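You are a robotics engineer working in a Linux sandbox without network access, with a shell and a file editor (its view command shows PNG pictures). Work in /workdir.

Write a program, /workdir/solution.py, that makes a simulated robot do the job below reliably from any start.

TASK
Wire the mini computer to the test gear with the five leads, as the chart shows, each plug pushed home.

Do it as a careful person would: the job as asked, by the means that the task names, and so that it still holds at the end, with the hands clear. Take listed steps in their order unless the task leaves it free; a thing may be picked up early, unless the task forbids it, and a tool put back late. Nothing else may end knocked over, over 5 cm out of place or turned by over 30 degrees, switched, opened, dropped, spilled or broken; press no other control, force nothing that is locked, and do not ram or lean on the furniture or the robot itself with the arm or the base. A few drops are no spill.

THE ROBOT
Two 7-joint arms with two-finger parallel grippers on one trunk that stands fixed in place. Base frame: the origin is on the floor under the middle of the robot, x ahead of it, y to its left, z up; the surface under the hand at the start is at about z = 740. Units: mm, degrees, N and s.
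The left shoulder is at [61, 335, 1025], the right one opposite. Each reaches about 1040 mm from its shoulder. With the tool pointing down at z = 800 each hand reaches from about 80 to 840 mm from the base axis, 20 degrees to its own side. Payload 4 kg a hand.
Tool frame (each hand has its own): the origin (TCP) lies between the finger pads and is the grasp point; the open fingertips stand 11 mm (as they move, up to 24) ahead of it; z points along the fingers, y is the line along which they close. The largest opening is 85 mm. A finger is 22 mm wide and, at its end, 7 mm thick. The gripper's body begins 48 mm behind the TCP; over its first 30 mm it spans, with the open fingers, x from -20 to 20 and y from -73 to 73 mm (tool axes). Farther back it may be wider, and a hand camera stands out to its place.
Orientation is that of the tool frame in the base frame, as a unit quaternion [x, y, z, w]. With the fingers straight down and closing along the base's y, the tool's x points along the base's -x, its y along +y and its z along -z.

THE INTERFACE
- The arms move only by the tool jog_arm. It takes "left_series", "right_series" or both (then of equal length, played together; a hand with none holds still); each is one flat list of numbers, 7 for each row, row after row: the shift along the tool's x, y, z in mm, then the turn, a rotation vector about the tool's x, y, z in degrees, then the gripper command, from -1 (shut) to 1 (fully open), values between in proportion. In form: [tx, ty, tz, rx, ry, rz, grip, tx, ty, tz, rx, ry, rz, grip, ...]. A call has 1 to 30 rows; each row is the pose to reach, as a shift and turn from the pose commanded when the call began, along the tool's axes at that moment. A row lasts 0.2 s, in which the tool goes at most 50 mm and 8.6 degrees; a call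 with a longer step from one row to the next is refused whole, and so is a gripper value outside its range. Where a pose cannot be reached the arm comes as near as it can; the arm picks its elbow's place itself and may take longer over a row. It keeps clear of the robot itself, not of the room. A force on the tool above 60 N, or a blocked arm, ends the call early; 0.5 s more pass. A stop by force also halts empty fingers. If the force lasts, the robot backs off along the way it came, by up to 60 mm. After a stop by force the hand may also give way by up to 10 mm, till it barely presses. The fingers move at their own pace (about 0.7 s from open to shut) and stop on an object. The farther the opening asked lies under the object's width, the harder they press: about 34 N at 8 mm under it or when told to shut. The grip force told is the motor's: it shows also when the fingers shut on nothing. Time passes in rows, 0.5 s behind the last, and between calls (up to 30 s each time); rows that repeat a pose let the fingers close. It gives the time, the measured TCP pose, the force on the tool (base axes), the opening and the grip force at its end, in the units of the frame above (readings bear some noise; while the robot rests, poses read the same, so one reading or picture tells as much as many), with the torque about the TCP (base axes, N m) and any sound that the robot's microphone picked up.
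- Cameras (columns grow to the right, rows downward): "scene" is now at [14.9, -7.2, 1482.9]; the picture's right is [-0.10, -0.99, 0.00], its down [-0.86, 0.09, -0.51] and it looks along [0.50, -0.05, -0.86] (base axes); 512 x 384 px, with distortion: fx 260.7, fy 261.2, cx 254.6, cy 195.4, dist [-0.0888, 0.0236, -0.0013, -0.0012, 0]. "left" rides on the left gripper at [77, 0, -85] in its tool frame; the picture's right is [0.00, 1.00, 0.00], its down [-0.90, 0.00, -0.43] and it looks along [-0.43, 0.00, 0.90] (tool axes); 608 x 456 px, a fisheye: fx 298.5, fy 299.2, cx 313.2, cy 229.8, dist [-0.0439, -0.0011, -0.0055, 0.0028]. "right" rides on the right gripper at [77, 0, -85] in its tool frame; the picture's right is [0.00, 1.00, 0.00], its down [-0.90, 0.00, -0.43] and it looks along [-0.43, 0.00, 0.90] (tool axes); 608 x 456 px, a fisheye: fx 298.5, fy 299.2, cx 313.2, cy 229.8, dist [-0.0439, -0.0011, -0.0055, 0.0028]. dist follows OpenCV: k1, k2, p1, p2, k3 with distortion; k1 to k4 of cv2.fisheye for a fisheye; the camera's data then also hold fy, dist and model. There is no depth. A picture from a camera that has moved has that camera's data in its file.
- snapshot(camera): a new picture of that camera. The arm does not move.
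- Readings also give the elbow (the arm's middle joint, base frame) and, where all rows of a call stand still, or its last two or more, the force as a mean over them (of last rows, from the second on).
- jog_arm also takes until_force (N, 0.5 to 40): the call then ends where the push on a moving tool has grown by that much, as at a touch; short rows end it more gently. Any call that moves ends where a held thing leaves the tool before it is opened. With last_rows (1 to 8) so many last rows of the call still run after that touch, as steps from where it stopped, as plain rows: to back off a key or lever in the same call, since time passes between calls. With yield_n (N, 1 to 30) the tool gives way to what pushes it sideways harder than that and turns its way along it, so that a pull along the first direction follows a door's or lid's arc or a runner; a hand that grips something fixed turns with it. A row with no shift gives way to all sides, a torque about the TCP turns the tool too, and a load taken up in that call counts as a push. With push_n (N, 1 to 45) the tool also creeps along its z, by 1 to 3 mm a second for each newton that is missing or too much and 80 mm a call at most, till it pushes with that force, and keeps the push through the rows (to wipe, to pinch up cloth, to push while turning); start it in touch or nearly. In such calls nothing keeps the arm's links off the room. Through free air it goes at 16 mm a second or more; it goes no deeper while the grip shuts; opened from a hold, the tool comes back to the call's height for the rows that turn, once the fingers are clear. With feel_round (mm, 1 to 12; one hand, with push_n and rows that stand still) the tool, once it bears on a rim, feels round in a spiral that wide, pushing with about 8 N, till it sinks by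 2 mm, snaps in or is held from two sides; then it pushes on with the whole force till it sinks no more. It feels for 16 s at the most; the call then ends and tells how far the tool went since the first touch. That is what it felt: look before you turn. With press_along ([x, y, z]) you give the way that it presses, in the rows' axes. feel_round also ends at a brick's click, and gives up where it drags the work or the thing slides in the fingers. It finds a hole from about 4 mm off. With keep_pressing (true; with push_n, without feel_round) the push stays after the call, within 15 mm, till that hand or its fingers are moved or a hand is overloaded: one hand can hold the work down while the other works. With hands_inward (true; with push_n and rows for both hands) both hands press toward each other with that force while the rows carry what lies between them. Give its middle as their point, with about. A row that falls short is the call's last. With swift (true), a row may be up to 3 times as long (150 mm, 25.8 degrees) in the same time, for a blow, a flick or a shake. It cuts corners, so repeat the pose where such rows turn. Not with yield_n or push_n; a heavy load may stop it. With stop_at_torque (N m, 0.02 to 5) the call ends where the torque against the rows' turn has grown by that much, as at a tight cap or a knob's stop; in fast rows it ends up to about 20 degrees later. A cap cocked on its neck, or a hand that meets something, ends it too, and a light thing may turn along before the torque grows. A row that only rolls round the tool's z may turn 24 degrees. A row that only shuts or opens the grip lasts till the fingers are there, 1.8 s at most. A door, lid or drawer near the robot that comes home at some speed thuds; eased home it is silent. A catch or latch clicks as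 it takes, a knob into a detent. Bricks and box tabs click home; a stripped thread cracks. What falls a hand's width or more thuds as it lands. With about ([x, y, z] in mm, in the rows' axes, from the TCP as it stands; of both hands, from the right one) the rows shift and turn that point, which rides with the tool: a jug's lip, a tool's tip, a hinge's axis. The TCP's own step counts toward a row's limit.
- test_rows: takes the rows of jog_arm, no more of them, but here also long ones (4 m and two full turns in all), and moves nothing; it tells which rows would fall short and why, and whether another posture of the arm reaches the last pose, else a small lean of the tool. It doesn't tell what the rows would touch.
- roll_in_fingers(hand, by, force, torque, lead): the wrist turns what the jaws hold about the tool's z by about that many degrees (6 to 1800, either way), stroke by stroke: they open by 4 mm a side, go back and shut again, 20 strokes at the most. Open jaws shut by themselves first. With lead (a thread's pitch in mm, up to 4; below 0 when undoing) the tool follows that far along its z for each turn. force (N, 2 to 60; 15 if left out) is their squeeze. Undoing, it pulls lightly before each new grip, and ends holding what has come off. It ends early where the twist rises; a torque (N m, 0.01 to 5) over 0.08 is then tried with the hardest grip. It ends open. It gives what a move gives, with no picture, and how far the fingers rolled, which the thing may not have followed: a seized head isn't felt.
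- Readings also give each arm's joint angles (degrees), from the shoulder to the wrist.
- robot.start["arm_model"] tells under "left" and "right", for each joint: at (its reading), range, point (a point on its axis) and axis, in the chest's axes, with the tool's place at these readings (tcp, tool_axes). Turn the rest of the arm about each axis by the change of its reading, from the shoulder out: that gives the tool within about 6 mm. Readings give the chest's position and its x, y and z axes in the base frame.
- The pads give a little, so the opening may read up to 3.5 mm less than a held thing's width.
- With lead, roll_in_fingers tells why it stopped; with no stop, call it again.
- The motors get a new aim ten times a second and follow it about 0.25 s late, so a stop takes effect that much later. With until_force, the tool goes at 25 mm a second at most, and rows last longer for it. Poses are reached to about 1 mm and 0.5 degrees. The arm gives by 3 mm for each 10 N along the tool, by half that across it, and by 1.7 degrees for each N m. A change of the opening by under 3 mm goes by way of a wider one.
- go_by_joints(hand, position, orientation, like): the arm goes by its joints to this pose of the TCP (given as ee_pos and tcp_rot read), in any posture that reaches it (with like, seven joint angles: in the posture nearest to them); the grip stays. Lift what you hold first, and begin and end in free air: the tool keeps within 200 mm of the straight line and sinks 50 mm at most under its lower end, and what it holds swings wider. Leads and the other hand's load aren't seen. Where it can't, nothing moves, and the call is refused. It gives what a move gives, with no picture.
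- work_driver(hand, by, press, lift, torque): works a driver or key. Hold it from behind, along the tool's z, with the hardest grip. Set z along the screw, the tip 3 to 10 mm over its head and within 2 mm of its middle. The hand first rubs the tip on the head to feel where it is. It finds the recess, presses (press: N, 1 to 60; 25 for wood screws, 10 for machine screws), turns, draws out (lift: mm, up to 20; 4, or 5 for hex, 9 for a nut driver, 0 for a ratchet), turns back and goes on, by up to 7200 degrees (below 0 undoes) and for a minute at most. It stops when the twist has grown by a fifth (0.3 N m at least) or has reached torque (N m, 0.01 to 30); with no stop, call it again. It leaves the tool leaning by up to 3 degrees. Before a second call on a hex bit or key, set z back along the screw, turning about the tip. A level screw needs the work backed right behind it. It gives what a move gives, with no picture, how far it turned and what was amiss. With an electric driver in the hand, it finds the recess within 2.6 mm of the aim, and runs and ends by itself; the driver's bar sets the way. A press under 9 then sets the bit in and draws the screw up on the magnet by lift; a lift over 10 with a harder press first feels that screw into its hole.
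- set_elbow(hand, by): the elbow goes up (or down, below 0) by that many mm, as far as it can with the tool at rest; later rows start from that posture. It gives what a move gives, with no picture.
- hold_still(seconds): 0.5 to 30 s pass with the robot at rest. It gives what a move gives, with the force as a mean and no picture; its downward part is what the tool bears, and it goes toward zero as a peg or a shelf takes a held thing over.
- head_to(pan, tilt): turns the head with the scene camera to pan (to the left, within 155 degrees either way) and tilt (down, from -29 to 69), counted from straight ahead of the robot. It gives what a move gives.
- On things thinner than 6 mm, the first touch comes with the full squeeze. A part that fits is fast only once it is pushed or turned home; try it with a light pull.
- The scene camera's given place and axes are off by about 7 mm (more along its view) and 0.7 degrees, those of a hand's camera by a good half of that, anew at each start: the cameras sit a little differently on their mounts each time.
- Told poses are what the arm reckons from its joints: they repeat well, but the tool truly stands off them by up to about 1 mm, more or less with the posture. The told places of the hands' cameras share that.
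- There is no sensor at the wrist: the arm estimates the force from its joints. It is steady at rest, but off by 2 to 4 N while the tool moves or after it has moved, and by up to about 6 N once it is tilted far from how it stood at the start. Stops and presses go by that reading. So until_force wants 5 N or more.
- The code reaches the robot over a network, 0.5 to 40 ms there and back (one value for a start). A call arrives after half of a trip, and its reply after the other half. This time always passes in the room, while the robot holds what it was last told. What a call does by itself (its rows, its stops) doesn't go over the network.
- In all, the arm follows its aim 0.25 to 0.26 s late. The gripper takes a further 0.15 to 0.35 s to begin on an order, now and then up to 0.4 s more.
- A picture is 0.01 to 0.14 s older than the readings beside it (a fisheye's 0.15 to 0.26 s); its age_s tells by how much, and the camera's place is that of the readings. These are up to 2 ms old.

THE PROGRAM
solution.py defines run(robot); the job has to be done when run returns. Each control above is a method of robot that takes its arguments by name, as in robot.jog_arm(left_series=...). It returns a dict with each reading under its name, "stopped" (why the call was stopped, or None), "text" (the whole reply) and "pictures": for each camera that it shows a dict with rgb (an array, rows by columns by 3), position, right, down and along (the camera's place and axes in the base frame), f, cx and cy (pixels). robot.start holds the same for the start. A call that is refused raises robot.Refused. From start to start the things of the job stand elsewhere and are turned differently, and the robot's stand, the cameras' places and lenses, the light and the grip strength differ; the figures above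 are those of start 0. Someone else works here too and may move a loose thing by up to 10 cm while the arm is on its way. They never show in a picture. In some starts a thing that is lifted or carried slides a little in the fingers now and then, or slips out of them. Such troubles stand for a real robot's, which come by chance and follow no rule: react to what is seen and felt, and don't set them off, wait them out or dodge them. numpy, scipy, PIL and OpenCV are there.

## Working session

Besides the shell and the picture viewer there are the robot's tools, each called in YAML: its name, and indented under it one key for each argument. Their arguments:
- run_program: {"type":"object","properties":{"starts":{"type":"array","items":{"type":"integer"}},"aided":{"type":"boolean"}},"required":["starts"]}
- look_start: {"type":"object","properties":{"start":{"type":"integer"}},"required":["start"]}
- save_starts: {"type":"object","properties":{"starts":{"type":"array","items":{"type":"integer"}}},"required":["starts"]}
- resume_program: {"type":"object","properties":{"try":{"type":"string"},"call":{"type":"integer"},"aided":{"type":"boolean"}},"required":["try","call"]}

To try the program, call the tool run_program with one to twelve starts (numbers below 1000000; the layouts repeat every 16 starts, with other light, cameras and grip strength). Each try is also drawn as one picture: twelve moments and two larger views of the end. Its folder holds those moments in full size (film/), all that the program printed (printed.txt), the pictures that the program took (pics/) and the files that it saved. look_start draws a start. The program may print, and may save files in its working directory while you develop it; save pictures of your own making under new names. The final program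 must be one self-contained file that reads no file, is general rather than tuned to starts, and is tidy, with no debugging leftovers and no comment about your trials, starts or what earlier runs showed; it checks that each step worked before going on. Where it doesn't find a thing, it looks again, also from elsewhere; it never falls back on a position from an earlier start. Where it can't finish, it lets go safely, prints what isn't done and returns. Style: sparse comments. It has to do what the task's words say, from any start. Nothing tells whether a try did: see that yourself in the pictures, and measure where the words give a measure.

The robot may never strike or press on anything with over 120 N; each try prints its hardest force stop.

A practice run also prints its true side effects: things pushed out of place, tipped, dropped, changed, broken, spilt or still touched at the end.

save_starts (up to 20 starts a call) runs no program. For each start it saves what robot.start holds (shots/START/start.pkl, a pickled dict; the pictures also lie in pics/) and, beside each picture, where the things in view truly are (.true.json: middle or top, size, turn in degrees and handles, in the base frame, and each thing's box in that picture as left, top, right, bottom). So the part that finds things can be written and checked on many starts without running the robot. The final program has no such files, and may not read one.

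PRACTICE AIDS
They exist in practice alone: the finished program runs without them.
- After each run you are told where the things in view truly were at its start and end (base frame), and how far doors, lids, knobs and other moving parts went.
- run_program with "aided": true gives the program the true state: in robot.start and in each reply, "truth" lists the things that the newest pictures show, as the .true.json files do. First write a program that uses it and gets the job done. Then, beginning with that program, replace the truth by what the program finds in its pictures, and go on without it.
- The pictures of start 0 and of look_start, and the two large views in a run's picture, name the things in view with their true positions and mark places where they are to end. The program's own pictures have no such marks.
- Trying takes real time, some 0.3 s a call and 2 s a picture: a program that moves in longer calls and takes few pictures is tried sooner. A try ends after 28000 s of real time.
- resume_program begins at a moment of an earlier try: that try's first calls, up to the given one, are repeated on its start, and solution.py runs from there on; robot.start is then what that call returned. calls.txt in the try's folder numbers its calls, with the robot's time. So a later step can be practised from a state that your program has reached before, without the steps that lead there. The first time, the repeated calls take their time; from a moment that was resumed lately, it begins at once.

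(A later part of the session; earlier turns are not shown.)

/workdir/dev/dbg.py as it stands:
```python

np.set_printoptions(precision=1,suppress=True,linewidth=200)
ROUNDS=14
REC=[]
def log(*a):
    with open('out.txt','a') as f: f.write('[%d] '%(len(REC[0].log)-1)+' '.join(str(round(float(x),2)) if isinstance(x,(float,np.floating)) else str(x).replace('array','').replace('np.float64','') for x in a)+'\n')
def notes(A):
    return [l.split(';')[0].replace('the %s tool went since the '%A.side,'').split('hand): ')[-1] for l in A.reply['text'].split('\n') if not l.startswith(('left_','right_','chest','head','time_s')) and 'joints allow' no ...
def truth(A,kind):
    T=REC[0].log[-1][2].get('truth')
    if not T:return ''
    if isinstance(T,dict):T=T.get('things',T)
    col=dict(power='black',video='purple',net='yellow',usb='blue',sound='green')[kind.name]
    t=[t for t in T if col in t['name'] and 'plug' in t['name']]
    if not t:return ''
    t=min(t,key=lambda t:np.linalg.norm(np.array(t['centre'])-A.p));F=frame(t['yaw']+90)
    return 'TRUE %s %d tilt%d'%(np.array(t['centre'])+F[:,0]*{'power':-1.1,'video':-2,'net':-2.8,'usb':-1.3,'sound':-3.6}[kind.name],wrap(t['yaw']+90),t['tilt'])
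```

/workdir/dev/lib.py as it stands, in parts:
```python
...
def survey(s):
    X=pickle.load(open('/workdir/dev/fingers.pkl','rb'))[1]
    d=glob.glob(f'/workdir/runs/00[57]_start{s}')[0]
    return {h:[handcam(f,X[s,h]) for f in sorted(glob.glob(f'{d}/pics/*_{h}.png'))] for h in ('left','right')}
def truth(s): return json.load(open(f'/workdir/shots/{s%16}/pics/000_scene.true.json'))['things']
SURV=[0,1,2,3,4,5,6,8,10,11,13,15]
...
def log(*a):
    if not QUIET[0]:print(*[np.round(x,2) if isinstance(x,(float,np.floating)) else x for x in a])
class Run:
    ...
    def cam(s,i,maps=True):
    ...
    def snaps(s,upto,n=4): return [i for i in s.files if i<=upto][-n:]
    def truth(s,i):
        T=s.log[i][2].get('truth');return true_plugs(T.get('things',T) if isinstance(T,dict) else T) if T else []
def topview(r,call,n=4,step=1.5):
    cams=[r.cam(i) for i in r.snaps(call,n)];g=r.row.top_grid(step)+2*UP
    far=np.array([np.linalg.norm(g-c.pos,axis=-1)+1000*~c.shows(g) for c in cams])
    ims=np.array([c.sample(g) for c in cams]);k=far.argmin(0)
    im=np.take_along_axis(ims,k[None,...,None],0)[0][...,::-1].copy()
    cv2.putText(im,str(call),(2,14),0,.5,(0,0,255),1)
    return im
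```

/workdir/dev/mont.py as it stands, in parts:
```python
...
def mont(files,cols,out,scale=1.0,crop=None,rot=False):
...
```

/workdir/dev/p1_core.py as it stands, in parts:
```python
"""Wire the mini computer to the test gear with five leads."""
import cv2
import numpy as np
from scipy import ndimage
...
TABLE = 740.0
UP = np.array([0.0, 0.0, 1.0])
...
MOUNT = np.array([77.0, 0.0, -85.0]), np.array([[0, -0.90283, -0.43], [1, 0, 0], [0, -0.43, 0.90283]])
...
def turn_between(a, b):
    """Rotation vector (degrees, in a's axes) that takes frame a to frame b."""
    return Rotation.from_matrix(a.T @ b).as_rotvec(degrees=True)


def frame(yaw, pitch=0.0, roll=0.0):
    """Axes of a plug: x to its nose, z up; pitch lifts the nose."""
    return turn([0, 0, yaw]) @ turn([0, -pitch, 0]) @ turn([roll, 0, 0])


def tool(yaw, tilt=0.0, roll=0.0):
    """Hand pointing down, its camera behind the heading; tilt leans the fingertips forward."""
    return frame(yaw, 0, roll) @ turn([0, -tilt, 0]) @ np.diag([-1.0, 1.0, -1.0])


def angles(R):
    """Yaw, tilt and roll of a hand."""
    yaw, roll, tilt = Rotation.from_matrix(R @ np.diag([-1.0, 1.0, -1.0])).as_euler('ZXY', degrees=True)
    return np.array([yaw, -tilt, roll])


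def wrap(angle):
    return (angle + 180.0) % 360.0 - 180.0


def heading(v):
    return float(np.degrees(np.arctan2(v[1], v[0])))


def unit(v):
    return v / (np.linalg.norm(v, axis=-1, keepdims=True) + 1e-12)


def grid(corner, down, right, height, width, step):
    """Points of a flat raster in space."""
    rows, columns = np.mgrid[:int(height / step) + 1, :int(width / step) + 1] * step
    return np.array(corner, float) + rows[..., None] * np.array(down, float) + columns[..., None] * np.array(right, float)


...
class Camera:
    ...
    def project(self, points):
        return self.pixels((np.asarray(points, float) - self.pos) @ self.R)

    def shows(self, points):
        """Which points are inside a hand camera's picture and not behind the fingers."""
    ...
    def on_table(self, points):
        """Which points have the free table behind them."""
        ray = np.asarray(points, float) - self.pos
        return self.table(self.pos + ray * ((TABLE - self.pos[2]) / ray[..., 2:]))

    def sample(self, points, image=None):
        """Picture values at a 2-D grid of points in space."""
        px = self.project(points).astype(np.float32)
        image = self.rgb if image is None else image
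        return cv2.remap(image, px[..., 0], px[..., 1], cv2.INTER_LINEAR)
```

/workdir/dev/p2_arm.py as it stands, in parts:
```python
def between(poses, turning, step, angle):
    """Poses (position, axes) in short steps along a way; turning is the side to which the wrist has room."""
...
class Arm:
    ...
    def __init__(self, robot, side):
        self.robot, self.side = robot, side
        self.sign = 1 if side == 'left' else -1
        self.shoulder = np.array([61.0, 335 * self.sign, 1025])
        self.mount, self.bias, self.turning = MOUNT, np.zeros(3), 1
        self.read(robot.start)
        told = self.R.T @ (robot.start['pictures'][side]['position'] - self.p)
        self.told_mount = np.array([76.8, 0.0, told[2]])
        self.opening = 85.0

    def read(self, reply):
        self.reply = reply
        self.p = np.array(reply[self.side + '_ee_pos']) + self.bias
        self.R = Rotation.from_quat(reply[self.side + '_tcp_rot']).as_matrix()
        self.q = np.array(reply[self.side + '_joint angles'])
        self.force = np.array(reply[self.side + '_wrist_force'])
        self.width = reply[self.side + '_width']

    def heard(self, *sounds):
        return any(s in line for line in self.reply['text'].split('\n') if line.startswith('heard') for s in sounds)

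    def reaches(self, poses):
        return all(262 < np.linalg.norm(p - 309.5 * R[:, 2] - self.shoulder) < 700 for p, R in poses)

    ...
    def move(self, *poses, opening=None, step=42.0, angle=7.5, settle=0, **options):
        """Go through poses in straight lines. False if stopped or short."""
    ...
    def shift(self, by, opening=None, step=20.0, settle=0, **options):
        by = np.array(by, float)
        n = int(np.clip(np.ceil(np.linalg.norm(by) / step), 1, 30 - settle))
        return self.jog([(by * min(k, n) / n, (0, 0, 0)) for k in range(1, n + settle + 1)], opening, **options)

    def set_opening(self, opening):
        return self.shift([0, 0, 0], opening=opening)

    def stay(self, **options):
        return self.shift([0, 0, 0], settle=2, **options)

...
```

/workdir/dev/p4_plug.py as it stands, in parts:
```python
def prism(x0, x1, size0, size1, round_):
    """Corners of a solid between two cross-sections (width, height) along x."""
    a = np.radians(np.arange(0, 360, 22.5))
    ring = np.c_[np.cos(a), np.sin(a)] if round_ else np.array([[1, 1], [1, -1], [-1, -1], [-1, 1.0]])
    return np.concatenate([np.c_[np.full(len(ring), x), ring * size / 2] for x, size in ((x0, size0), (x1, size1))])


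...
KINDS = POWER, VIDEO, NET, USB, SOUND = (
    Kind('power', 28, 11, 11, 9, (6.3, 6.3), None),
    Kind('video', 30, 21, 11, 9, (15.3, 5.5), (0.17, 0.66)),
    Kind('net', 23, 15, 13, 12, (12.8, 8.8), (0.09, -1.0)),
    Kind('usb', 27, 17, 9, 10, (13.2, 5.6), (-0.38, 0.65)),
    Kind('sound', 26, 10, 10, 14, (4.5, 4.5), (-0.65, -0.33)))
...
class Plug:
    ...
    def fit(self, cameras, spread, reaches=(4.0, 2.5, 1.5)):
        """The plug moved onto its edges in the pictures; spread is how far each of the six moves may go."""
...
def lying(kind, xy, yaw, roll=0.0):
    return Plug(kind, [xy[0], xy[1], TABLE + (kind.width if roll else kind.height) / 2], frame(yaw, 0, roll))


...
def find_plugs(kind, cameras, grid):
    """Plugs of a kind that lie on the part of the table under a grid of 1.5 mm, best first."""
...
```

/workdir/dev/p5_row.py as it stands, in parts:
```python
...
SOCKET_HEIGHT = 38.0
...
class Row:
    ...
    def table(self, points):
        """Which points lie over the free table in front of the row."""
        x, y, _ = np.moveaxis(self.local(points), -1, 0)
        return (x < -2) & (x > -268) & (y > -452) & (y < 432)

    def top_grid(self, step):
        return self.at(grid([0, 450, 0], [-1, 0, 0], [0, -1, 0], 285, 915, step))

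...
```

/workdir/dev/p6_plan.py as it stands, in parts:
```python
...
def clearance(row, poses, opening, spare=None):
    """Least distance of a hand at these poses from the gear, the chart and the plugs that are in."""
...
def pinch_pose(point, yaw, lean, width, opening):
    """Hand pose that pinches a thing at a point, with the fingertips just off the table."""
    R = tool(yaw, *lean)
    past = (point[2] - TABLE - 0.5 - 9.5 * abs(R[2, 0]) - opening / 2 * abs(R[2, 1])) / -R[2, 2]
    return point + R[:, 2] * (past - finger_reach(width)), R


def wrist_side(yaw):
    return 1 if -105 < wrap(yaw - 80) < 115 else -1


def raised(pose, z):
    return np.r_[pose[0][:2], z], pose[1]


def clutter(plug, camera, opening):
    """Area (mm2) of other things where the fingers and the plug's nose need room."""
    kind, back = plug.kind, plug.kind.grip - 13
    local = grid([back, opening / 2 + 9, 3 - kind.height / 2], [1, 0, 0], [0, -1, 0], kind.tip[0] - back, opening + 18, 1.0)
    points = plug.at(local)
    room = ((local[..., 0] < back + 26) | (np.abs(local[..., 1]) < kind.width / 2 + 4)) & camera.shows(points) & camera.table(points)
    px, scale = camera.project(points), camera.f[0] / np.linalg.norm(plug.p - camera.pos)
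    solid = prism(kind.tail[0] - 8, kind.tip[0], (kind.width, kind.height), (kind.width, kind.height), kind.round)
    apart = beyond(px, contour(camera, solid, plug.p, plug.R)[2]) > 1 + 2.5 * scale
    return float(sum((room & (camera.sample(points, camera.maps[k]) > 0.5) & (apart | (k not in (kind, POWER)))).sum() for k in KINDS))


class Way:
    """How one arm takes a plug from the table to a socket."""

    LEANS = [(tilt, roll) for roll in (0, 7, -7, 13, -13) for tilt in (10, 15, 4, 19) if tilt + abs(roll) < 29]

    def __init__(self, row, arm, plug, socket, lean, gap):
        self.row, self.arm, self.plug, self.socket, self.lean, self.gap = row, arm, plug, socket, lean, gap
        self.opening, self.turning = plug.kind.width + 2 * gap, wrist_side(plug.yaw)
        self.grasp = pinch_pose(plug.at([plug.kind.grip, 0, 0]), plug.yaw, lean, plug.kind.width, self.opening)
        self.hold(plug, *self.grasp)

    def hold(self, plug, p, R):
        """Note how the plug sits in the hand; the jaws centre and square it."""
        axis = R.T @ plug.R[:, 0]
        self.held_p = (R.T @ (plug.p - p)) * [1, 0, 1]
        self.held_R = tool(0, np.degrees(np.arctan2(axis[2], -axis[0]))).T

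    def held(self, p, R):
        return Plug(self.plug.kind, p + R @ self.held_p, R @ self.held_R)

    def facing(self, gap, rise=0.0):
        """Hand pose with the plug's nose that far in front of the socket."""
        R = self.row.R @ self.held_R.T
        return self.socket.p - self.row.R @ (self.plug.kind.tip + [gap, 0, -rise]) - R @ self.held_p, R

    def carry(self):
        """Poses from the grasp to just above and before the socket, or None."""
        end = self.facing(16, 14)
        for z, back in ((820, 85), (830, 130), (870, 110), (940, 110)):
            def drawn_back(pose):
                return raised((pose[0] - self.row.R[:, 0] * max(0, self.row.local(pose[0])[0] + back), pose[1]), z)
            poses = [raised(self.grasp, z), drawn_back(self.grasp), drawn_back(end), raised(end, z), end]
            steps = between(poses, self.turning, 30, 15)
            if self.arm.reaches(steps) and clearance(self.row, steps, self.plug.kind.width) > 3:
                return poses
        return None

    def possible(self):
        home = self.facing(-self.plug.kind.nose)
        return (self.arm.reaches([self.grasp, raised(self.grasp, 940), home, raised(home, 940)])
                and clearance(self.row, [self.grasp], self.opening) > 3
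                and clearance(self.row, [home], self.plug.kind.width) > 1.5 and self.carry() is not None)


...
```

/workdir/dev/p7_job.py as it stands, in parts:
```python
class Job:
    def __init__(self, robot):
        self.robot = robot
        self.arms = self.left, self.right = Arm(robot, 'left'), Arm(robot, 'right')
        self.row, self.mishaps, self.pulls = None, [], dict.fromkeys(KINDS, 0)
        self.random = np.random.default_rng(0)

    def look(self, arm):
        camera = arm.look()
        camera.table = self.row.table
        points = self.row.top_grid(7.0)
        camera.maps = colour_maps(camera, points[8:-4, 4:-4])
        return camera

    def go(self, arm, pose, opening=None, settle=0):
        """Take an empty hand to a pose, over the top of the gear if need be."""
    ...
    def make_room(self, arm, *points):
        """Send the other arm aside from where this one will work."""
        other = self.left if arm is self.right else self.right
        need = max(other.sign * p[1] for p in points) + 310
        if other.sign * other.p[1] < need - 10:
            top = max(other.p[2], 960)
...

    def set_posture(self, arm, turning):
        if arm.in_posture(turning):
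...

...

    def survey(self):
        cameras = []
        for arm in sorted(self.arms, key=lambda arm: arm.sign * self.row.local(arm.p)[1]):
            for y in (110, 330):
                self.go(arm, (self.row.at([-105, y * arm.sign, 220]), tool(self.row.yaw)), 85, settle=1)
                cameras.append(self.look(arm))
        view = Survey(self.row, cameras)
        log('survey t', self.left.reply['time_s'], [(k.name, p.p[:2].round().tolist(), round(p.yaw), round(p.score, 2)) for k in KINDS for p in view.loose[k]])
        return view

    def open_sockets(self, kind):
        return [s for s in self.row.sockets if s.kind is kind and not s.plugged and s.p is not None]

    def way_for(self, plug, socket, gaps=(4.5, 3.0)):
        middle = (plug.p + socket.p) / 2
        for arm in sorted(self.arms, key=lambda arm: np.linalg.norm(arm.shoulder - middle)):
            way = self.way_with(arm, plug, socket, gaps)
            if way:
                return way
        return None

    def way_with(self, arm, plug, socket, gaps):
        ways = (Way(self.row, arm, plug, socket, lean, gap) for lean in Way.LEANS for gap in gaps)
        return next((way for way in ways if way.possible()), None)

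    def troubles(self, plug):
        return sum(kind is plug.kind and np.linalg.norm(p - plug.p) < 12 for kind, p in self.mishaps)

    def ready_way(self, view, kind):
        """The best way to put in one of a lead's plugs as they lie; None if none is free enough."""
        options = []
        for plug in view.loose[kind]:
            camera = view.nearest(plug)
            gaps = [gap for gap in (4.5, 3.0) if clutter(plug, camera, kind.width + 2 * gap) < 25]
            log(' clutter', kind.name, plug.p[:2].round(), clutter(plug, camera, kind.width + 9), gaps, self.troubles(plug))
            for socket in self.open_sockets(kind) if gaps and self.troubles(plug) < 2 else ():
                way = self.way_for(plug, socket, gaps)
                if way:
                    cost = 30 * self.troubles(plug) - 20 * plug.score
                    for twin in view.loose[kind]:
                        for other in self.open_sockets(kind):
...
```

View /workdir/view/a.png

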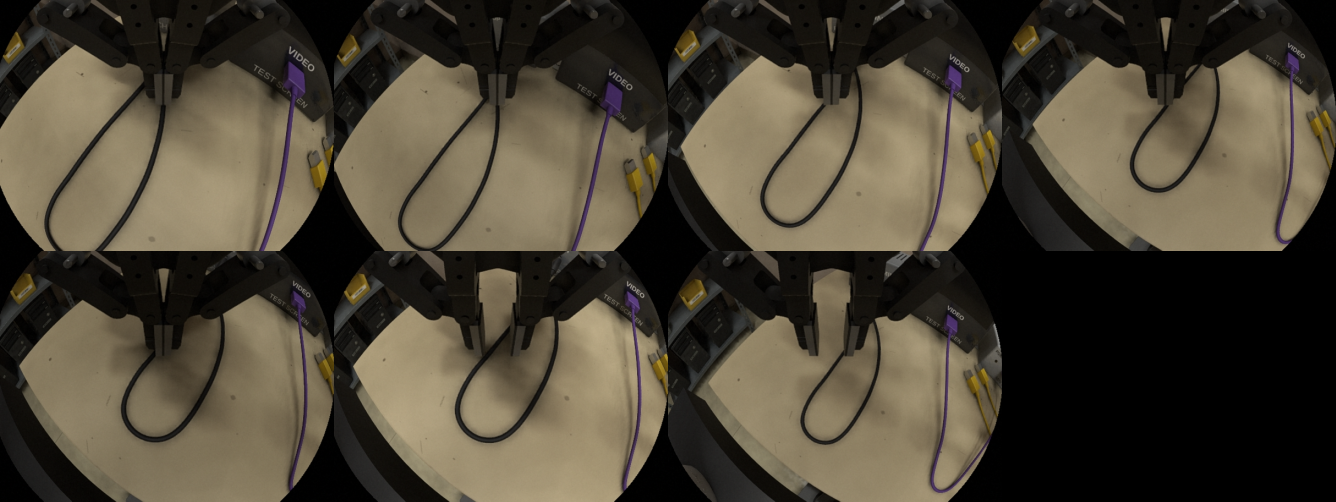

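```bash
cd /workdir/dev && cp p6_plan.py old_p6.txt && cp p7_job.py old_p7.txt && python3 - <<'EOF'
s=open('p6_plan.py').read()
head=s[:s.index('def clutter(')]
new='''class Way:
    """How one arm takes a plug from the table to a socket."""

    LEANS = [(tilt, roll) for roll in (0, 7, -7, 13, -13) for tilt in (10, 15, 4, 19) if tilt + abs(roll) < 29]

    def __init__(self, row, arm, plug, socket, lean, gap, entry=0):
        self.row, self.arm, self.plug, self.socket, self.lean, self.entry = row, arm, plug, socket, lean, entry
        self.opening, self.turning = plug.kind.width + 2 * gap, wrist_side(plug.yaw)
        self.grasp = pinch_pose(plug.at([plug.kind.grip, 0, 0]), plug.yaw, lean, plug.kind.width, self.opening)
        self.landing = self.along(entry)
        self.hold(plug, *self.grasp)

    def along(self, distance):
        return self.grasp[0] + distance * frame(self.plug.yaw)[:, 0], self.grasp[1]

    def hold(self, plug, p, R):
        """Note how the plug sits in the hand; the jaws centre and square it."""
        axis = R.T @ plug.R[:, 0]
        self.held_p = (R.T @ (plug.p - p)) * [1, 0, 1]
        self.held_R = tool(0, np.degrees(np.arctan2(axis[2], -axis[0]))).T

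    def held(self, p, R):
        return Plug(self.plug.kind, p + R @ self.held_p, R @ self.held_R)

    def facing(self, gap, side=0.0, rise=0.0):
        """Hand pose with the plug's nose that far in front of the socket."""
        R = self.row.R @ self.held_R.T
        return self.socket.p - self.row.R @ (self.plug.kind.tip + [gap, -side, -rise]) - R @ self.held_p, R

    def carry(self, start):
        """Poses from the table to just above and before the socket, or None."""
        end = self.facing(18, rise=14)
        for z, back in ((820, 85), (830, 130), (870, 110), (940, 110)):
            def drawn_back(pose):
                return raised((pose[0] - self.row.R[:, 0] * max(0, self.row.local(pose[0])[0] + back), pose[1]), z)
            poses = [raised(start, z), drawn_back(start), drawn_back(end), raised(end, z), end]
            steps = between(poses, self.turning, 30, 15)
            if self.arm.reaches(steps) and clearance(self.row, steps, self.plug.kind.width) > 3:
                return poses
        return None

    def fits_socket(self):
        home = self.facing(-self.plug.kind.nose)
        return self.arm.reaches([home, raised(home, 940)]) and clearance(self.row, [home], self.plug.kind.width, self.socket) > 1.5

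    def possible(self):
        return (self.arm.reaches([self.grasp, self.landing, raised(self.landing, 940)])
                and clearance(self.row, [self.grasp, self.landing], self.opening) > 3
                and self.fits_socket() and self.carry(self.grasp) is not None)


def seated_plug(row, socket):
    return Plug(socket.kind, socket.p - row.R[:, 0] * (socket.kind.length / 2 + 0.5), row.R)


def blank(image, camera, plug, margin, strand=None):
    """Wipe a plug, and its cable if given, out of a camera's map."""
    kind, scale = plug.kind, camera.f[0] / np.linalg.norm(plug.p - camera.pos)
    solid = np.r_[kind.body, kind.sleeve, prism(kind.tip[0], kind.tip[0], kind.hole, kind.hole, kind.round)]
    hull = cv2.convexHull(np.round(camera.project(plug.at(solid))).astype(np.int32))
    cv2.fillConvexPoly(image, hull, 0)
    cv2.polylines(image, [hull], True, 0, round(2 * margin * scale) + 2)
    if strand is not None:
        cv2.polylines(image, [np.round(camera.project(strand)).astype(np.int32)], False, 0, round((4 + 2 * margin) * scale) + 1)
    return image


def two_views(cameras, images, points):
    """Image values at a grid of points from the nearest camera that shows them, and from the next; NaN if there is none."""
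    far = np.array([np.linalg.norm(points - c.pos, axis=-1) + 1000 * ~c.shows(points) for c in cameras])
    order = np.argsort(far, 0)
    values = [np.where(far < 1000, [c.sample(points, image) for c, image in zip(cameras, group)], np.nan) for group in images]
    return [np.take_along_axis(v, order, 0)[k] for k, v in enumerate(values)]


def crowding(row, cameras, points, plug, strand):
    """Which points of the table have something over them, other than this plug and its cable."""
    crowded = np.zeros(points.shape[:2], bool)
    for kind in KINDS:
        sharp = [blank(c.maps[kind].copy(), c, plug, 2, strand if kind in (plug.kind, POWER) else None) for c in cameras]
        layers = [points + 3 * UP]
        sockets = [s.p for s in row.sockets if s.kind is kind and s.plugged]
        if sockets:
            # A cable sags from its socket to the table, so two views have to agree on where it is.
            near = np.min([np.linalg.norm((points - p)[..., :2], axis=-1) for p in sockets], 0)
            sag = np.interp(near, [55, 210], [SOCKET_HEIGHT - 3, 0])[..., None]
            layers += [layers[0] + share * sag * UP for share in (0.35, 0.6, 0.8, 1.0)]
        wide = [cv2.dilate(c.maps[kind], np.ones((9, 9))) for c in cameras] if sockets else [np.ones_like(sharp[0])] * len(cameras)
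        for layer in layers:
            first, second = two_views(cameras, (sharp, wide), layer)
            backed = kind is not POWER or min(cameras, key=lambda c: np.linalg.norm(c.pos - plug.p)).on_table(layer)
            crowded |= (first > 0.5) & ~(second < 0.4) & backed
    return crowded & row.table(points)


class Room:
    """What lies round a plug, and where the fingers can come down to slide onto it."""

    def __init__(self, row, cameras, plug):
        kind = plug.kind
        local = grid([kind.grip - 46, kind.width / 2 + 14, -kind.height / 2], [1, 0, 0], [0, -1, 0], 92, kind.width + 28, 1.0)
        crowded = crowding(row, cameras, plug.at(local), plug, plug.at([kind.tail, kind.tail - [22, 0, 0]]))
        thick = cv2.morphologyEx(crowded.astype(np.uint8), cv2.MORPH_OPEN, np.ones((8, 6))) > 0
        x, beside = local[..., 0] - kind.grip, np.abs(local[..., 1]) - kind.width / 2
        self.nose_covered = (crowded & (beside < 5) & (x > 11) & (local[..., 0] < kind.tip[0])).sum() > 12
        self.entries = []
        for entry in (0, 8, -8, 16, -16, 24, -24, 32, -32):
            for gap in (4.5, 3.0):
                lanes = (beside < gap + 8) & (beside > -2)
                swept = lanes & (x > min(0, entry) - 12) & (x < max(0, entry) + 12)
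                if (crowded & lanes & (np.abs(x - entry) < 12.5)).sum() < 10 and (crowded & swept).sum() < 170 and (thick & swept).sum() < 10:
                    self.entries.append((gap, entry))
        self.entries = self.entries[:5]


class Survey:
    """The table as a set of pictures from above shows it."""

    STEP = 1.5

    def __init__(self, row, cameras):
        self.row, self.cameras, self.grid = row, cameras, row.top_grid(self.STEP)
        self.seated, self.loose = {}, {}
        for socket in row.sockets:
            if socket.plugged:
                plug = seated_plug(row, socket)
                self.seated[socket] = plug.fit(self.nearest(plug)[:1], (4, 3, 0.3, 0.3, 0.3, 1))
                for camera in cameras:
                    blank(camera.maps[socket.kind], camera, plug, 3)
        for kind in KINDS:
            missing = sum(s.kind is kind and not s.plugged for s in row.sockets)
            self.loose[kind] = find_plugs(kind, cameras, self.grid)[:missing] if missing else []
        for plug in self.plugs():
            plug.strand, plug.room = self.trace(plug), Room(row, self.nearest(plug), plug)

    def plugs(self):
        return [plug for kind in KINDS for plug in self.loose[kind]]

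    def nearest(self, plug):
        return sorted(self.cameras, key=lambda c: np.linalg.norm(c.pos - plug.p) + 1000 * (not c.shows(plug.p[None])[0]))[:2]

    def top(self, kind):
        points = self.grid + 2 * UP
        return np.nan_to_num(two_views(self.cameras, [[c.maps[kind] for c in self.cameras]], points)[0]) * self.row.table(points)

    def read(self, image, points):
        """Values of a map on the top grid at points."""
        cells = (self.row.local(self.grid[0, 0]) - self.row.local(points))[..., :2] / self.STEP
        return ndimage.map_coordinates(image, np.moveaxis(cells, -1, 0), order=1, mode='nearest')

    def trace(self, plug):
        """Points, 5 mm apart, along the cable from a plug to the crease in the lead's middle."""
        image = cv2.GaussianBlur(self.top(plug.kind), (0, 0), 0.8)
        bends = np.radians([-15, -7, -3, 0, 3, 7, 15])
        paths = np.r_[plug.at(plug.kind.tail)[:2], TABLE + 2][None, None]
        ways, scores = np.radians([plug.yaw + 180]), np.zeros(1)
        for _ in range(37):
            ways = ways[:, None] + bends
            ends = paths[:, -1:] + 5 * np.stack([np.cos(ways), np.sin(ways), 0 * ways], -1)
            scores = (scores[:, None] + np.minimum(self.read(image, ends), 0.6) - 5 * bends ** 2).ravel()
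            ends, ways, order = ends.reshape(-1, 3), ways.ravel(), np.argsort(-scores)
            keys = np.round(np.c_[ends[order, :2] / 1.5, ways[order] / 0.08])
            keep = order[np.sort(np.unique(keys, axis=0, return_index=True)[1])[:300]]
            paths, ways, scores = np.concatenate([paths[keep // len(bends)], ends[keep, None]], 1), ways[keep], scores[keep]
        return paths[0]


def hanging_strands(row, kind):
    """About where the two halves of a lead will hang once both its plugs are in."""
    ys = [np.mean(s.places) if s.p is None else row.local(s.p)[1] for s in row.sockets if s.kind is kind]
    depth, t = 40 + np.sqrt(200 ** 2 - np.ptp(ys) ** 2 / 4), np.linspace(0, 1, 45)
    return [row.at(np.c_[-depth * t, np.interp(t, [0.3, 0.6, 1], y + (np.mean(ys) - y) * np.array([0, 0.35, 1])), 0 * t]) for y in ys]


def distance(a, b):
    """Least distance, seen from above, between two sets of points."""
    return np.linalg.norm(np.atleast_2d(a)[:, None, :2] - np.atleast_2d(b)[None, :, :2], axis=-1).min()


def snags(plug, socket, cables):
    """How many cables lie across both a plug's own cable and its way to the socket."""
    way = np.linspace(plug.p, socket.p, 80)
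    return sum(distance(cable, np.r_[[plug.p], plug.strand[:-4]]) < 7 and distance(cable, way) < 7 for cable in cables)


def paired(row, plugs, sockets):
    """Plugs with the sockets that they reach without a twist in the lead."""
    if len(plugs) == 2:
        plugs = sorted(plugs, key=lambda plug: plug.p @ (plugs[0].R[:, 1] + plugs[1].R[:, 1]))
    return list(zip(plugs, sorted(sockets, key=lambda s: row.local(s.p)[1])))


def cable_grasp(row, arm, p, yaw, end, swing):
    """Hand poses that take a cable at p, swing it to end and lay it down; None if there is no room."""
    for lean in ((0, 0), (12, 0), (-12, 0), (0, 12), (0, -12), (22, 0), (-22, 0), (0, 22), (0, -22)):
        for way_round in sorted((wrap(yaw), wrap(yaw + 180)), key=lambda a: abs(wrap(a - 45))):
            grasp, laid = pinch_pose(p, way_round, lean, 4, 16), pinch_pose(end, way_round + swing, lean, 4, 16)
            z = grasp[0][2]
            poses = [grasp, raised(grasp, z + 20), raised(laid, z + 20), raised(laid, z + 3)]
            if (wrist_side(way_round) == wrist_side(way_round + swing) == 1 and arm.reaches(poses + [raised(grasp, 940), raised(laid, 940)])
                    and clearance(row, [grasp] + between(poses, 1, 20, 10), 16) > 3):
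                return poses
    return None


def swings(view, plug, anchored):
    """Ways to move a plug by its cable, as (worth, pinch point, its heading, end point, angle, plug afterwards).

    The crease keeps its place on the cable, so half a lead turns about it; only a free lead slides lengthwise."""
    row, kind, strand = view.row, plug.kind, plug.strand
    crowded = crowding(row, view.cameras, view.grid, plug, strand[:-3])
    free = ndimage.distance_transform_edt(~crowded) * view.STEP
    margin = ndimage.distance_transform_edt(row.table(view.grid)) * view.STEP
    own, pivot = cv2.dilate(view.top(kind), np.ones((3, 3))), strand[-1]
    others = [other.at([[x, 0, 0] for x in (-15, 0, 20)]) for other in view.plugs() if other is not plug]
    pinches = []
    for k in range(2, 28, 2):
        yaw = heading(strand[k - 2] - strand[k + 2])
        fingers = strand[k] + grid([-12, 11, 0], [1, 0, 0], [0, -1, 0], 24, 22, 2.0) @ frame(yaw).T
        if view.read(own, strand[k - 1:k + 2]).min() > 0.35 and view.read(free, fingers).min() > 1:
            pinches.append((k, yaw, min(view.read(free, fingers).min(), 6)))
    options = []
    for angle in (0, 7, -7, 12, -12, 18, -18, 25, -25, 33, -33, 42, -42):
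        for back in (0,) if anchored else (0, 45, 90, -45):
            def moved(points, t=1.0):
                return pivot + (points - pivot) @ frame(angle * t).T + t * back * unit((pivot - plug.p) * [1, 1, 0])
            after = lying(kind, moved(plug.p), plug.yaw + angle)
            body = after.at([[x, 0, 0] for x in (kind.grip - 12, kind.grip, kind.grip + 12, kind.tip[0])])
            if not (angle or back) or view.read(margin, body).min() < 14 or (back and view.read(margin, moved(pivot)[None])[0] < 10):
                continue
            path = np.array([moved(plug.p, t) for t in np.linspace(0.3, 1, 10)])
            worth = (min(view.read(free, body).min() - kind.width / 2, 22) + 0.15 * min(view.read(margin, body).min(), 45)
                     - 0.12 * abs(angle) - 0.06 * abs(back) - 20 * sum(distance(path, other) < kind.width for other in others))
            for k, yaw, spare in pinches:
                brushed = view.read(free, np.array([moved(strand[k], t) for t in np.linspace(0.2, 1, 9)])).min() < 8
                options.append((worth + spare - 0.5 * k - 6 * brushed, strand[k], yaw, moved(strand[k]), angle, after))
    return options


def drags(view, kind):
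    """Ways to draw any free stretch of a lead toward the middle of the table, in the form of swings."""
    seen = view.top(kind)
    others = cv2.dilate(np.max([view.top(k) for k in KINDS if k is not kind], 0), np.ones((19, 19))) > 0.5
    smooth = cv2.GaussianBlur(seen, (0, 0), 1.2)
    slope = cv2.Sobel(smooth, -1, 0, 1) + 1j * cv2.Sobel(smooth, -1, 1, 0)
    grain = ndimage.gaussian_filter(slope ** 2, 3)
    ridge = (smooth > 0.35) & (smooth > 0.9 * cv2.dilate(smooth, np.ones((3, 3)))) & ~others
    ridge &= np.abs(grain) > 0.6 * ndimage.gaussian_filter(np.abs(slope) ** 2, 3)
    anchors = [s.p for s in view.row.sockets if s.kind is kind and s.plugged]
    options = []
    for cell in map(tuple, np.argwhere(ridge)[::8]):
        p, yaw = view.grid[cell] + 2 * UP, view.row.yaw + np.degrees(np.angle(grain[cell])) / 2 + 90
        for side in (-60, 60):
            x, y, _ = view.row.local(p)
            end = view.row.at([np.clip(-140, x - 60, x + 60), np.clip(y + side, -380, 360), 2])
            if all(170 < distance(p, anchor) and distance(end, anchor) < max(200, distance(p, anchor)) for anchor in anchors):
                options.append((0.0, p, yaw, end, 0.0, None))
    return options
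'''
open('p6_plan.py','w').write(head+new)
s=open('p7_job.py').read()
i=s.index('    def survey(self)')
head=s[:i].replace("self.row, self.mishaps, self.pulls = None, [], dict.fromkeys(KINDS, 0)","self.row, self.mishaps, self.pulls = None, [], dict.fromkeys(KINDS, 0)")
new='''    def survey(self):
        cameras = []
        for arm in sorted(self.arms, key=lambda arm: arm.sign * self.row.local(arm.p)[1]):
            for y in (110, 330):
                self.go(arm, (self.row.at([-105, y * arm.sign, 220]), tool(self.row.yaw)), 85, settle=1)
                cameras.append(self.look(arm))
        view = Survey(self.row, cameras)
        log('survey t', self.left.reply['time_s'], ' '.join('%s(%.0f %.0f %.0f %.2f %s)' % (p.kind.name, *p.p[:2], p.yaw, p.score, p.room.entries[:1]) for p in view.plugs()))
        log(' seated', ' '.join('%s(%.1f %.1f %.2f)' % (s.kind.name, *(p.p - seated_plug(self.row, s).p)[:2], p.score) for s, p in view.seated.items()))
        return view

    def open_sockets(self, kind):
        return [s for s in self.row.sockets if s.kind is kind and not s.plugged and s.p is not None]

    def arms_near(self, point):
        return sorted(self.arms, key=lambda arm: np.linalg.norm(arm.shoulder - point))

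    def way_for(self, plug, socket, entries, arms=None):
        ways = (Way(self.row, arm, plug, socket, lean, gap, entry) for arm in arms or self.arms_near((plug.p + socket.p) / 2)
                for lean in Way.LEANS for gap, entry in entries)
        return next((way for way in ways if way.possible()), None)

    def troubles(self, plug):
        return sum(kind is plug.kind and np.linalg.norm(p - plug.p) < 12 for kind, p in self.mishaps)

    def ready_way(self, view, kind):
        """The best way to put in one of a lead's plugs as they lie; None if none is free enough."""
        options, sockets = [], self.open_sockets(kind)
        pairs = paired(self.row, view.loose[kind], sockets)
        for plug in view.loose[kind]:
            for socket in sockets if self.troubles(plug) < 2 else ():
                way = self.way_for(plug, socket, plug.room.entries)
                if way:
                    twin_nearer = any(self.row.local(twin.p)[0] > self.row.local(plug.p)[0] for twin in view.loose[kind])
                    cost = 30 * self.troubles(plug) - 20 * plug.score + 0.5 * abs(way.entry) + 50 * ((plug, socket) not in pairs) + 10 * twin_nearer
                    options.append((cost, way))
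        return min(options, key=lambda o: o[0])[1] if options else None

    def lead_order(self, view):
        """A half-done lead first, then the order in which finished leads lie least in the way of the others."""
        kinds = [kind for kind in KINDS if self.open_sockets(kind)]
        harm = {}
        for first in kinds:
            cables = hanging_strands(self.row, first)
            lying_now = [plug.strand for plug in view.loose[first]]
            for later in kinds:
                harm[first, later] = 0.0
                for plug, socket in paired(self.row, view.loose[later], self.open_sockets(later)):
                    near = min(distance(cable, plug.p) for cable in cables)
                    freed = plug.room.entries[:1] != [(4.5, 0)] and any(distance(strand, plug.p) < 28 for strand in lying_now)
                    harm[first, later] += np.interp(near, [18, 45], [2, 0]) + 1.5 * snags(plug, socket, cables) - 2 * freed
        order = min(permutations(kinds), key=lambda order: sum(harm[pair] for pair in combinations(order, 2)), default=())
        log(' order', [k.name for k in order], sum(harm[pair] for pair in combinations(order, 2)))

        def rank(kind):
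            begun = any(s.plugged for s in self.row.sockets if s.kind is kind)
            return (sum(k is kind for k, _ in self.mishaps) + self.pulls[kind]) // 5, not begun
        return sorted(order, key=rank)

    def pick(self, way, view):
        """Take the plug from the table. Gives the way as it turned out, or None."""
        arm, plug, kind = way.arm, way.plug, way.plug.kind
        if not self.set_posture(arm, way.turning):
            return None
        self.make_room(arm, way.grasp[0], way.socket.p)
        for _ in range(2):
            if not self.go(arm, raised(way.grasp, way.grasp[0][2] + 58), way.opening, settle=2):
                return None
            camera = self.look(arm)
            near = self.row.at(grid(self.row.local(plug.p) * [1, 1, 0] + [45, 45, 0], [-1, 0, 0], [0, -1, 0], 90, 90, Survey.STEP))
            found = [p for p in find_plugs(kind, [camera], near) if np.linalg.norm(p.p - plug.p) < 22]
            if not found:
                log(' gone', truth(arm, kind))
                return None
            before, plug = plug, found[0]
            plug.room = Room(self.row, [camera, view.nearest(plug)[0]], plug)
            log(' close', plug.p, plug.yaw, plug.score, plug.room.entries, plug.room.nose_covered, truth(arm, kind, plug.p))
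            way = self.way_for(plug, way.socket, plug.room.entries, [arm])
            if way is None or abs(wrap(plug.yaw - before.yaw)) > 60:
                return None
            if np.linalg.norm(plug.p - before.p) < 8 and abs(wrap(plug.yaw - before.yaw)) < 15:
                break
        if not self.lower(arm, way.landing, way.opening):
            return None
        if way.entry:
            arm.move(way.grasp, step=5, settle=1)
        way.hold(plug, arm.p, arm.R)
        arm.set_opening(0)
        arm.stay()
        log(' shut', way.lean, way.entry, arm.width - kind.width, way.held_p)
        if abs(arm.width - kind.width) > 1.2:
            self.let_go(arm, way.opening)
            return None
        return way

    def lower(self, arm, pose, opening):
        """Bring open fingers down to the table. False if they land on something."""
        arm.move(raised((pose[0] - 16 * pose[1][:, 2], pose[1]), max(arm.p[2], pose[0][2] + 16)), (pose[0] - 16 * pose[1][:, 2], pose[1]), opening=opening, settle=1)
        rest = arm.force
        arm.move(pose, step=6, settle=2)
        if np.abs(arm.p - pose[0]).max() > 0.8 and arm.force[2] - rest[2] < 3:
            arm.move(pose, settle=2)
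        if arm.p[2] - pose[0][2] > 2.0:
            log(' landed on something', arm.p - pose[0], arm.force - rest)
            arm.shift(50 * UP)
            return False
        return True

    def let_go(self, arm, opening):
        arm.set_opening(opening)
        arm.stay()
        arm.shift(50 * UP)

    def in_hand(self, way):
        """Where the picture shows the held plug, in the axes of where it should be: shift, pitch and score."""
        camera = self.look(way.arm)
        expected = way.held(*camera.hand)
        seen = expected.fit([camera], (3, 0.5, 1.0, 1, 3, 1))
        log(' held', (seen.p - expected.p) @ expected.R, turn_between(expected.R, seen.R), seen.score, 'w', way.arm.width, truth(way.arm, way.plug.kind, expected.p, expected))
        return (seen.p - expected.p) @ expected.R, turn_between(expected.R, seen.R)[1], seen.score

    def push(self, way, **options):
        """Push the held plug toward its socket. True if it is heard to snap in."""
        arm = way.arm
        arm.stay(push_n=14, press_along=(arm.R.T @ self.row.R[:, 0]).tolist(),
                 about=(way.held_p + way.held_R @ way.plug.kind.tip).tolist(), **options)
        log(' push', arm.p - way.facing(0)[0], arm.force, notes(arm))
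        return arm.heard('snap', 'click')

    def press_in(self, way):
        """Feel for the socket and push the plug home."""
        arm = way.arm
        for side, rise in ((0, 0), (0, 3.5), (0, -3.5)):
            pose = way.facing(4, side, rise)
            arm.move(pose, step=10, settle=2)
            if np.abs(arm.p - pose[0]).max() > 0.7:
                arm.move(pose, settle=2)
            if self.push(way, feel_round=4):
                return True
            arm.move(way.facing(10), step=5)
            if not arm.holds(way.plug.kind):
                break
        return False

    def plug_in(self, way, view):
        kind, lay = way.plug.kind, way.plug.p
        log('PLUG', way.socket.name, way.arm.side, way.plug.p.round(), round(way.plug.yaw))
        way = self.pick(way, view)
        if way is None:
            self.mishaps.append((kind, lay))
            return
        arm, start = way.arm, way.grasp
        self.in_hand(way)
        if way.plug.room.nose_covered and clearance(self.row, [way.along(-28)], kind.width) > 3 and way.carry(way.along(-28)):
            start = way.along(-28)
            arm.move(start, step=10)
        path = way.carry(start) or way.carry(way.grasp)
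        carried = path and arm.move(*path, way.facing(18), step=24, angle=6, settle=1)
        log(' carried', carried, arm.force, notes(arm))
        if carried and arm.holds(kind) and self.in_hand(way) and self.press_in(way):
            way.socket.plugged = True
            self.let_go(arm, kind.width + 8)
            return
        log(' FAILED')
        self.mishaps.append((kind, lay))
        if path and arm.holds(kind):
            arm.move(*path[::-1], raised(start, start[0][2] + 20), step=24, angle=6)
            arm.move(raised(start, start[0][2] + 2), step=5, until_force=8)
        self.let_go(arm, way.opening)

    def check_by_touch(self, socket):
        """Grip the plug that should be in a socket and push it home again; note if it isn't there."""
        kind = socket.kind
        plug = lying(kind, socket.p, self.row.yaw)
        ways = (Way(self.row, arm, plug, socket, lean, 4.5) for arm in self.arms_near(socket.p) for lean in Way.LEANS)
        way = next((way for way in ways if way.fits_socket()), None)
        if way is None:
            return
        arm, pose = way.arm, way.facing(3 - kind.nose)
        if not (self.go(arm, raised(pose, pose[0][2] + 50), way.opening) and arm.move(pose, step=10, settle=2)):
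            return
        arm.set_opening(0)
        arm.stay()
        socket.plugged = arm.holds(kind)
        log('TOUCH', socket.name, arm.width, socket.plugged)
        if socket.plugged:
            self.push(way)
        self.let_go(arm, way.opening)

    def move_by_cable(self, view, kind):
        """Shift a lead, so that a plug which can't be taken comes to lie in the open. False if there is no way to."""
        sockets = self.open_sockets(kind)
        options = [o for plug in view.loose[kind] for o in swings(view, plug, len(sockets) < 2)]
        options += [(-30.0, *o[1:]) for o in drags(view, kind)]
        noise = self.random.normal(0, 0.5 + 2 * self.pulls[kind], len(options))
        takeable = {}
        for k in np.argsort([-o[0] for o in options] - noise)[:400]:
            worth, p, yaw, end, angle, after = options[k]
            if after and after not in takeable:
                takeable[after] = any(self.way_for(after, socket, [(4.5, 0)]) for socket in sockets)
            for arm in self.arms_near(p) if takeable.get(after, True) else ():
                poses = cable_grasp(self.row, arm, p, yaw, end, angle)
                if poses:
                    log('SWING', kind.name, arm.side, worth, p, yaw, 'to', end, angle, after and (after.p, round(after.yaw)))
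                    self.pulls[kind] += 1
                    self.swing(arm, kind, p, poses)
                    return True
        return False

    def swing(self, arm, kind, spot, poses):
        grasp, *rest = poses
        self.make_room(arm, spot, rest[-1][0])
        if not (self.set_posture(arm, 1) and self.go(arm, raised(grasp, grasp[0][2] + 58), 16, settle=2)):
            return
        camera = self.look(arm)
        axes = frame(angles(grasp[1])[0])
        strip = camera.sample(spot + grid([-7, 10, 0], [1, 0, 0], [0, -1, 0], 14, 20, 0.5) @ axes.T, camera.maps[kind]).mean(0)
        strip = ndimage.uniform_filter1d(strip, 7)
        aside = (10 - 0.5 * np.argmax(strip)) * axes[:, 1]
        log(' cable', strip.max(), aside)
        if strip.max() > 0.35 and self.lower(arm, (grasp[0] + aside, grasp[1]), 16):
            arm.set_opening(0)
            arm.stay()
            log(' pinched', arm.width)
            if 0.8 < arm.width < 5.5:
                arm.move(*rest, step=12, angle=4)
                log(' drawn', arm.width, arm.force, notes(arm))
            self.let_go(arm, 18)

    def work(self):
        if not self.start():
            return
        for _ in range(ROUNDS):
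            view = self.survey()
            if any(arm.popped for arm in self.arms):
                log('POP')
                self.left.popped = self.right.popped = False
                for socket in view.seated:
                    self.check_by_touch(socket)
                continue
            if all(s.plugged for s in self.row.sockets):
                break
            for kind in self.lead_order(view):
                way = self.ready_way(view, kind)
                if way:
                    self.plug_in(way, view)
                    break
                if self.move_by_cable(view, kind):
                    break
            else:
                break


def main(robot):
    job = Job(robot)
    job.work()
    print('done', sum(s.plugged for s in job.row.sockets))
'''
open('p7_job.py','w').write(head+new)
s=open('p2_arm.py').read()
s=s.replace("self.mount, self.bias, self.turning = MOUNT, np.zeros(3), 1","self.mount, self.bias, self.turning, self.popped = MOUNT, np.zeros(3), 1, False")
s=s.replace("""        self.width = reply[self.side + '_width']
""","""        self.width = reply[self.side + '_width']
        self.popped |= self.heard('pop')
""")
s=s.replace("""    def reaches(self""","""    def holds(self, kind):
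        return abs(self.width - kind.width) < 1.5

    def reaches(self""")
s=s.replace("self.reply['text'].split","self.reply.get('text', '').split")
open('p2_arm.py','w').write(s)
s=open('p1_core.py').read()
s=s.replace('import cv2\n','from itertools import combinations, permutations\n\nimport cv2\n')
open('p1_core.py','w').write(s)
s=open('dbg.py').read()
s=s[:s.index('def truth')].replace('ROUNDS=14','ROUNDS=24')+'''def truth(A,kind,at=None,exp=None):
    T=REC[0].log[-1][2].get('truth')
    if not T:return ''
    if isinstance(T,dict):T=T.get('things',T)
    col=dict(power='black',video='purple',net='yellow',usb='blue',sound='green')[kind.name]
    t=[t for t in T if col in t['name'] and 'plug' in t['name']]
    if not t:return ''
    at=A.p if at is None else at
    t=min(t,key=lambda t:np.linalg.norm(np.array(t['centre'])-at));F=frame(t['yaw']+90)
    c=np.array(t['centre'])+F[:,0]*{'power':-1.1,'video':-2,'net':-2.8,'usb':-1.3,'sound':-3.6}[kind.name]
    return 'TRUE d%s %d tilt%d'%((c-at)@F,wrap(t['yaw']+90),t['tilt'])
'''
open('dbg.py','w').write(s)
EOF
cat >> lib.py <<'EOF'
class FakeArm(Arm):
    def __init__(s,side):
        s.side=side;s.sign=1 if side=='left' else -1;s.shoulder=np.array([61.0,335*s.sign,1025]);s.turning=1
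def fakejob(row):
    j=Job.__new__(Job);j.arms=j.left,j.right=FakeArm('left'),FakeArm('right');j.row=row;j.mishaps=[];j.pulls=dict.fromkeys(KINDS,0);j.random=np.random.default_rng(0)
    j.swing=lambda arm,kind,p,poses:setattr(j,'plan',(arm,kind,p,poses));return j
def topx(row,P):
    L=row.local(P);return np.round(np.stack([(450-L[...,1])/1.5,-L[...,0]/1.5],-1)).astype(np.int32)
def setplugged(r,call):
    T=[p for i in r.snaps(call) for p in r.truth(i)]
    for s in r.row.sockets: s.plugged=any(p.kind is s.kind and np.linalg.norm(p.p-seated_plug(r.row,s).p)<8 for p in T)
EOF
cat > t31.py <<'EOF'
from lib import *
r=Run(sys.argv[1]);ims=[]
for call in map(int,sys.argv[2:]):
    setplugged(r,call);im=topview(r,call)
    t=time.time();v=Survey(r.row,[r.cam(i) for i in r.snaps(call)]);t1=time.time()-t
    j=fakejob(r.row);j.plan=None
    print(call,[(p.kind.name,p.room.entries[:2],p.room.nose_covered) for p in v.plugs()])
    order=j.lead_order(v);k=order[0]
    w=j.ready_way(v,k);print('way',w and (w.socket.name,w.plug.p,w.entry))
    if not w:j.move_by_cable(v,k)
    print('t',t1,time.time()-t)
    if v.loose[k]:
        p=v.loose[k][0];cr=crowding(r.row,v.cameras,v.grid,p,p.strand[:-3]);im[cr]=(255,255,0)
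    for p in v.plugs():cv2.polylines(im,[topx(r.row,p.strand)],False,(0,0,255),1)
    for c in hanging_strands(r.row,k):cv2.polylines(im,[topx(r.row,c)],False,(255,255,255),1)
    if j.plan:cv2.arrowedLine(im,topx(r.row,j.plan[3][0][0]),topx(r.row,j.plan[3][-1][0]),(255,0,255),2)
    ims.append(im)
mont(ims,2,'/workdir/view/a.png')
EOF
python3 t31.py 011 42 132 199 240 263 281 299 317
```

```text
42 [('power', [(4.5, 0), (3.0, 0)], np.False_), ('power', [(4.5, 0), (3.0, 0)], np.False_), ('video', [(4.5, 0), (3.0, 0)], np.False_), ('video', [(4.5, 0), (3.0, 0)], np.False_), ('net', [(4.5, 0), (3.0, 0)], np.False_), ('net', [(3.0, 8), (4.5, 16)], np.False_), ('usb', [(4.5, 0), (3.0, 0)], np.False_), ('usb', [(4.5, 0), (3.0, 0)], np.False_), ('sound', [(4.5, 0), (3.0, 0)], np.False_), ('sound', [(4.5, 0), (3.0, 0)], np.False_)]
 order ['sound', 'usb', 'net', 'video', 'power'] 3.0
way ('computer SOUND', array([ 424.53, -205.15,  744.91]), 0)
t 4.388890981674194 4.634505271911621
132 [('power', [(4.5, 0), (3.0, 0)], np.False_), ('power', [(4.5, 0), (3.0, 0)], np.False_), ('video', [(4.5, 0), (3.0, 0)], np.False_), ('video', [(4.5, 0), (3.0, 0)], np.False_), ('net', [(4.5, 0), (3.0, 0)], np.False_), ('net', [(3.0, 8), (4.5, 16)], np.False_)]
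 order ['net', 'video', 'power'] 1.5
way ('network switch TEST', array([457.62,  65.24, 746.41]), 0)
t 3.902423143386841 4.095494270324707
199 [('power', [(4.5, -8), (3.0, -8)], np.True_), ('net', [(4.5, 0), (3.0, 0)], np.False_), ('net', [(4.5, 0), (3.0, 0)], np.False_)]
 order ['net', 'power'] 0.0
way None
SWING power left -30.0 [267.5 240.  742. ] 164.31 to [327.5 300.  742. ] 0.0 None
t 2.2081358432769775 7.575518846511841
240 [('net', [(4.5, 0), (3.0, 0)], np.False_), ('net', [], np.False_)]
 order ['net'] 0
way ('computer NET', array([419.86,  92.53, 746.4 ]), 0)
t 1.4291443824768066 1.5325603485107422
263 [('net', [(4.5, 0), (3.0, 0)], np.False_), ('net', [], np.False_)]
 order ['net'] 0
way ('computer NET', array([421.22,  93.58, 746.48]), 0)
t 1.0134978294372559 1.095517873764038
281 [('net', [], np.True_), ('net', [], np.False_)]
 order ['net'] 0
way None
SWING net right 25.59 [273.35 -27.71 742.  ] 67.68 to [308.83 -67.2  742.  ] -25 (array([379.76, -30.98, 746.5 ]), 19)
t 1.1949398517608643 7.777023792266846
299 [('net', [], np.True_), ('net', [], np.False_)]
 order ['net'] 0
way None
SWING net right 28.86 [375.83  -8.46 742.  ] 50.19 to [369.92 -58.79 742.  ] -7 (array([390.63, -36.46, 746.5 ]), 49)
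t 0.9532883167266846 7.760862827301025
317 [('net', [], np.False_), ('net', [], np.False_)]
 order ['net'] 0
way None
SWING net right 30.55 [327.86 -83.05 742.  ] 42.53 to [311.18 -69.75 742.  ] 7 (array([331.77, -47.26, 746.5 ]), 47)
t 1.3827579021453857 9.97685980796814
```

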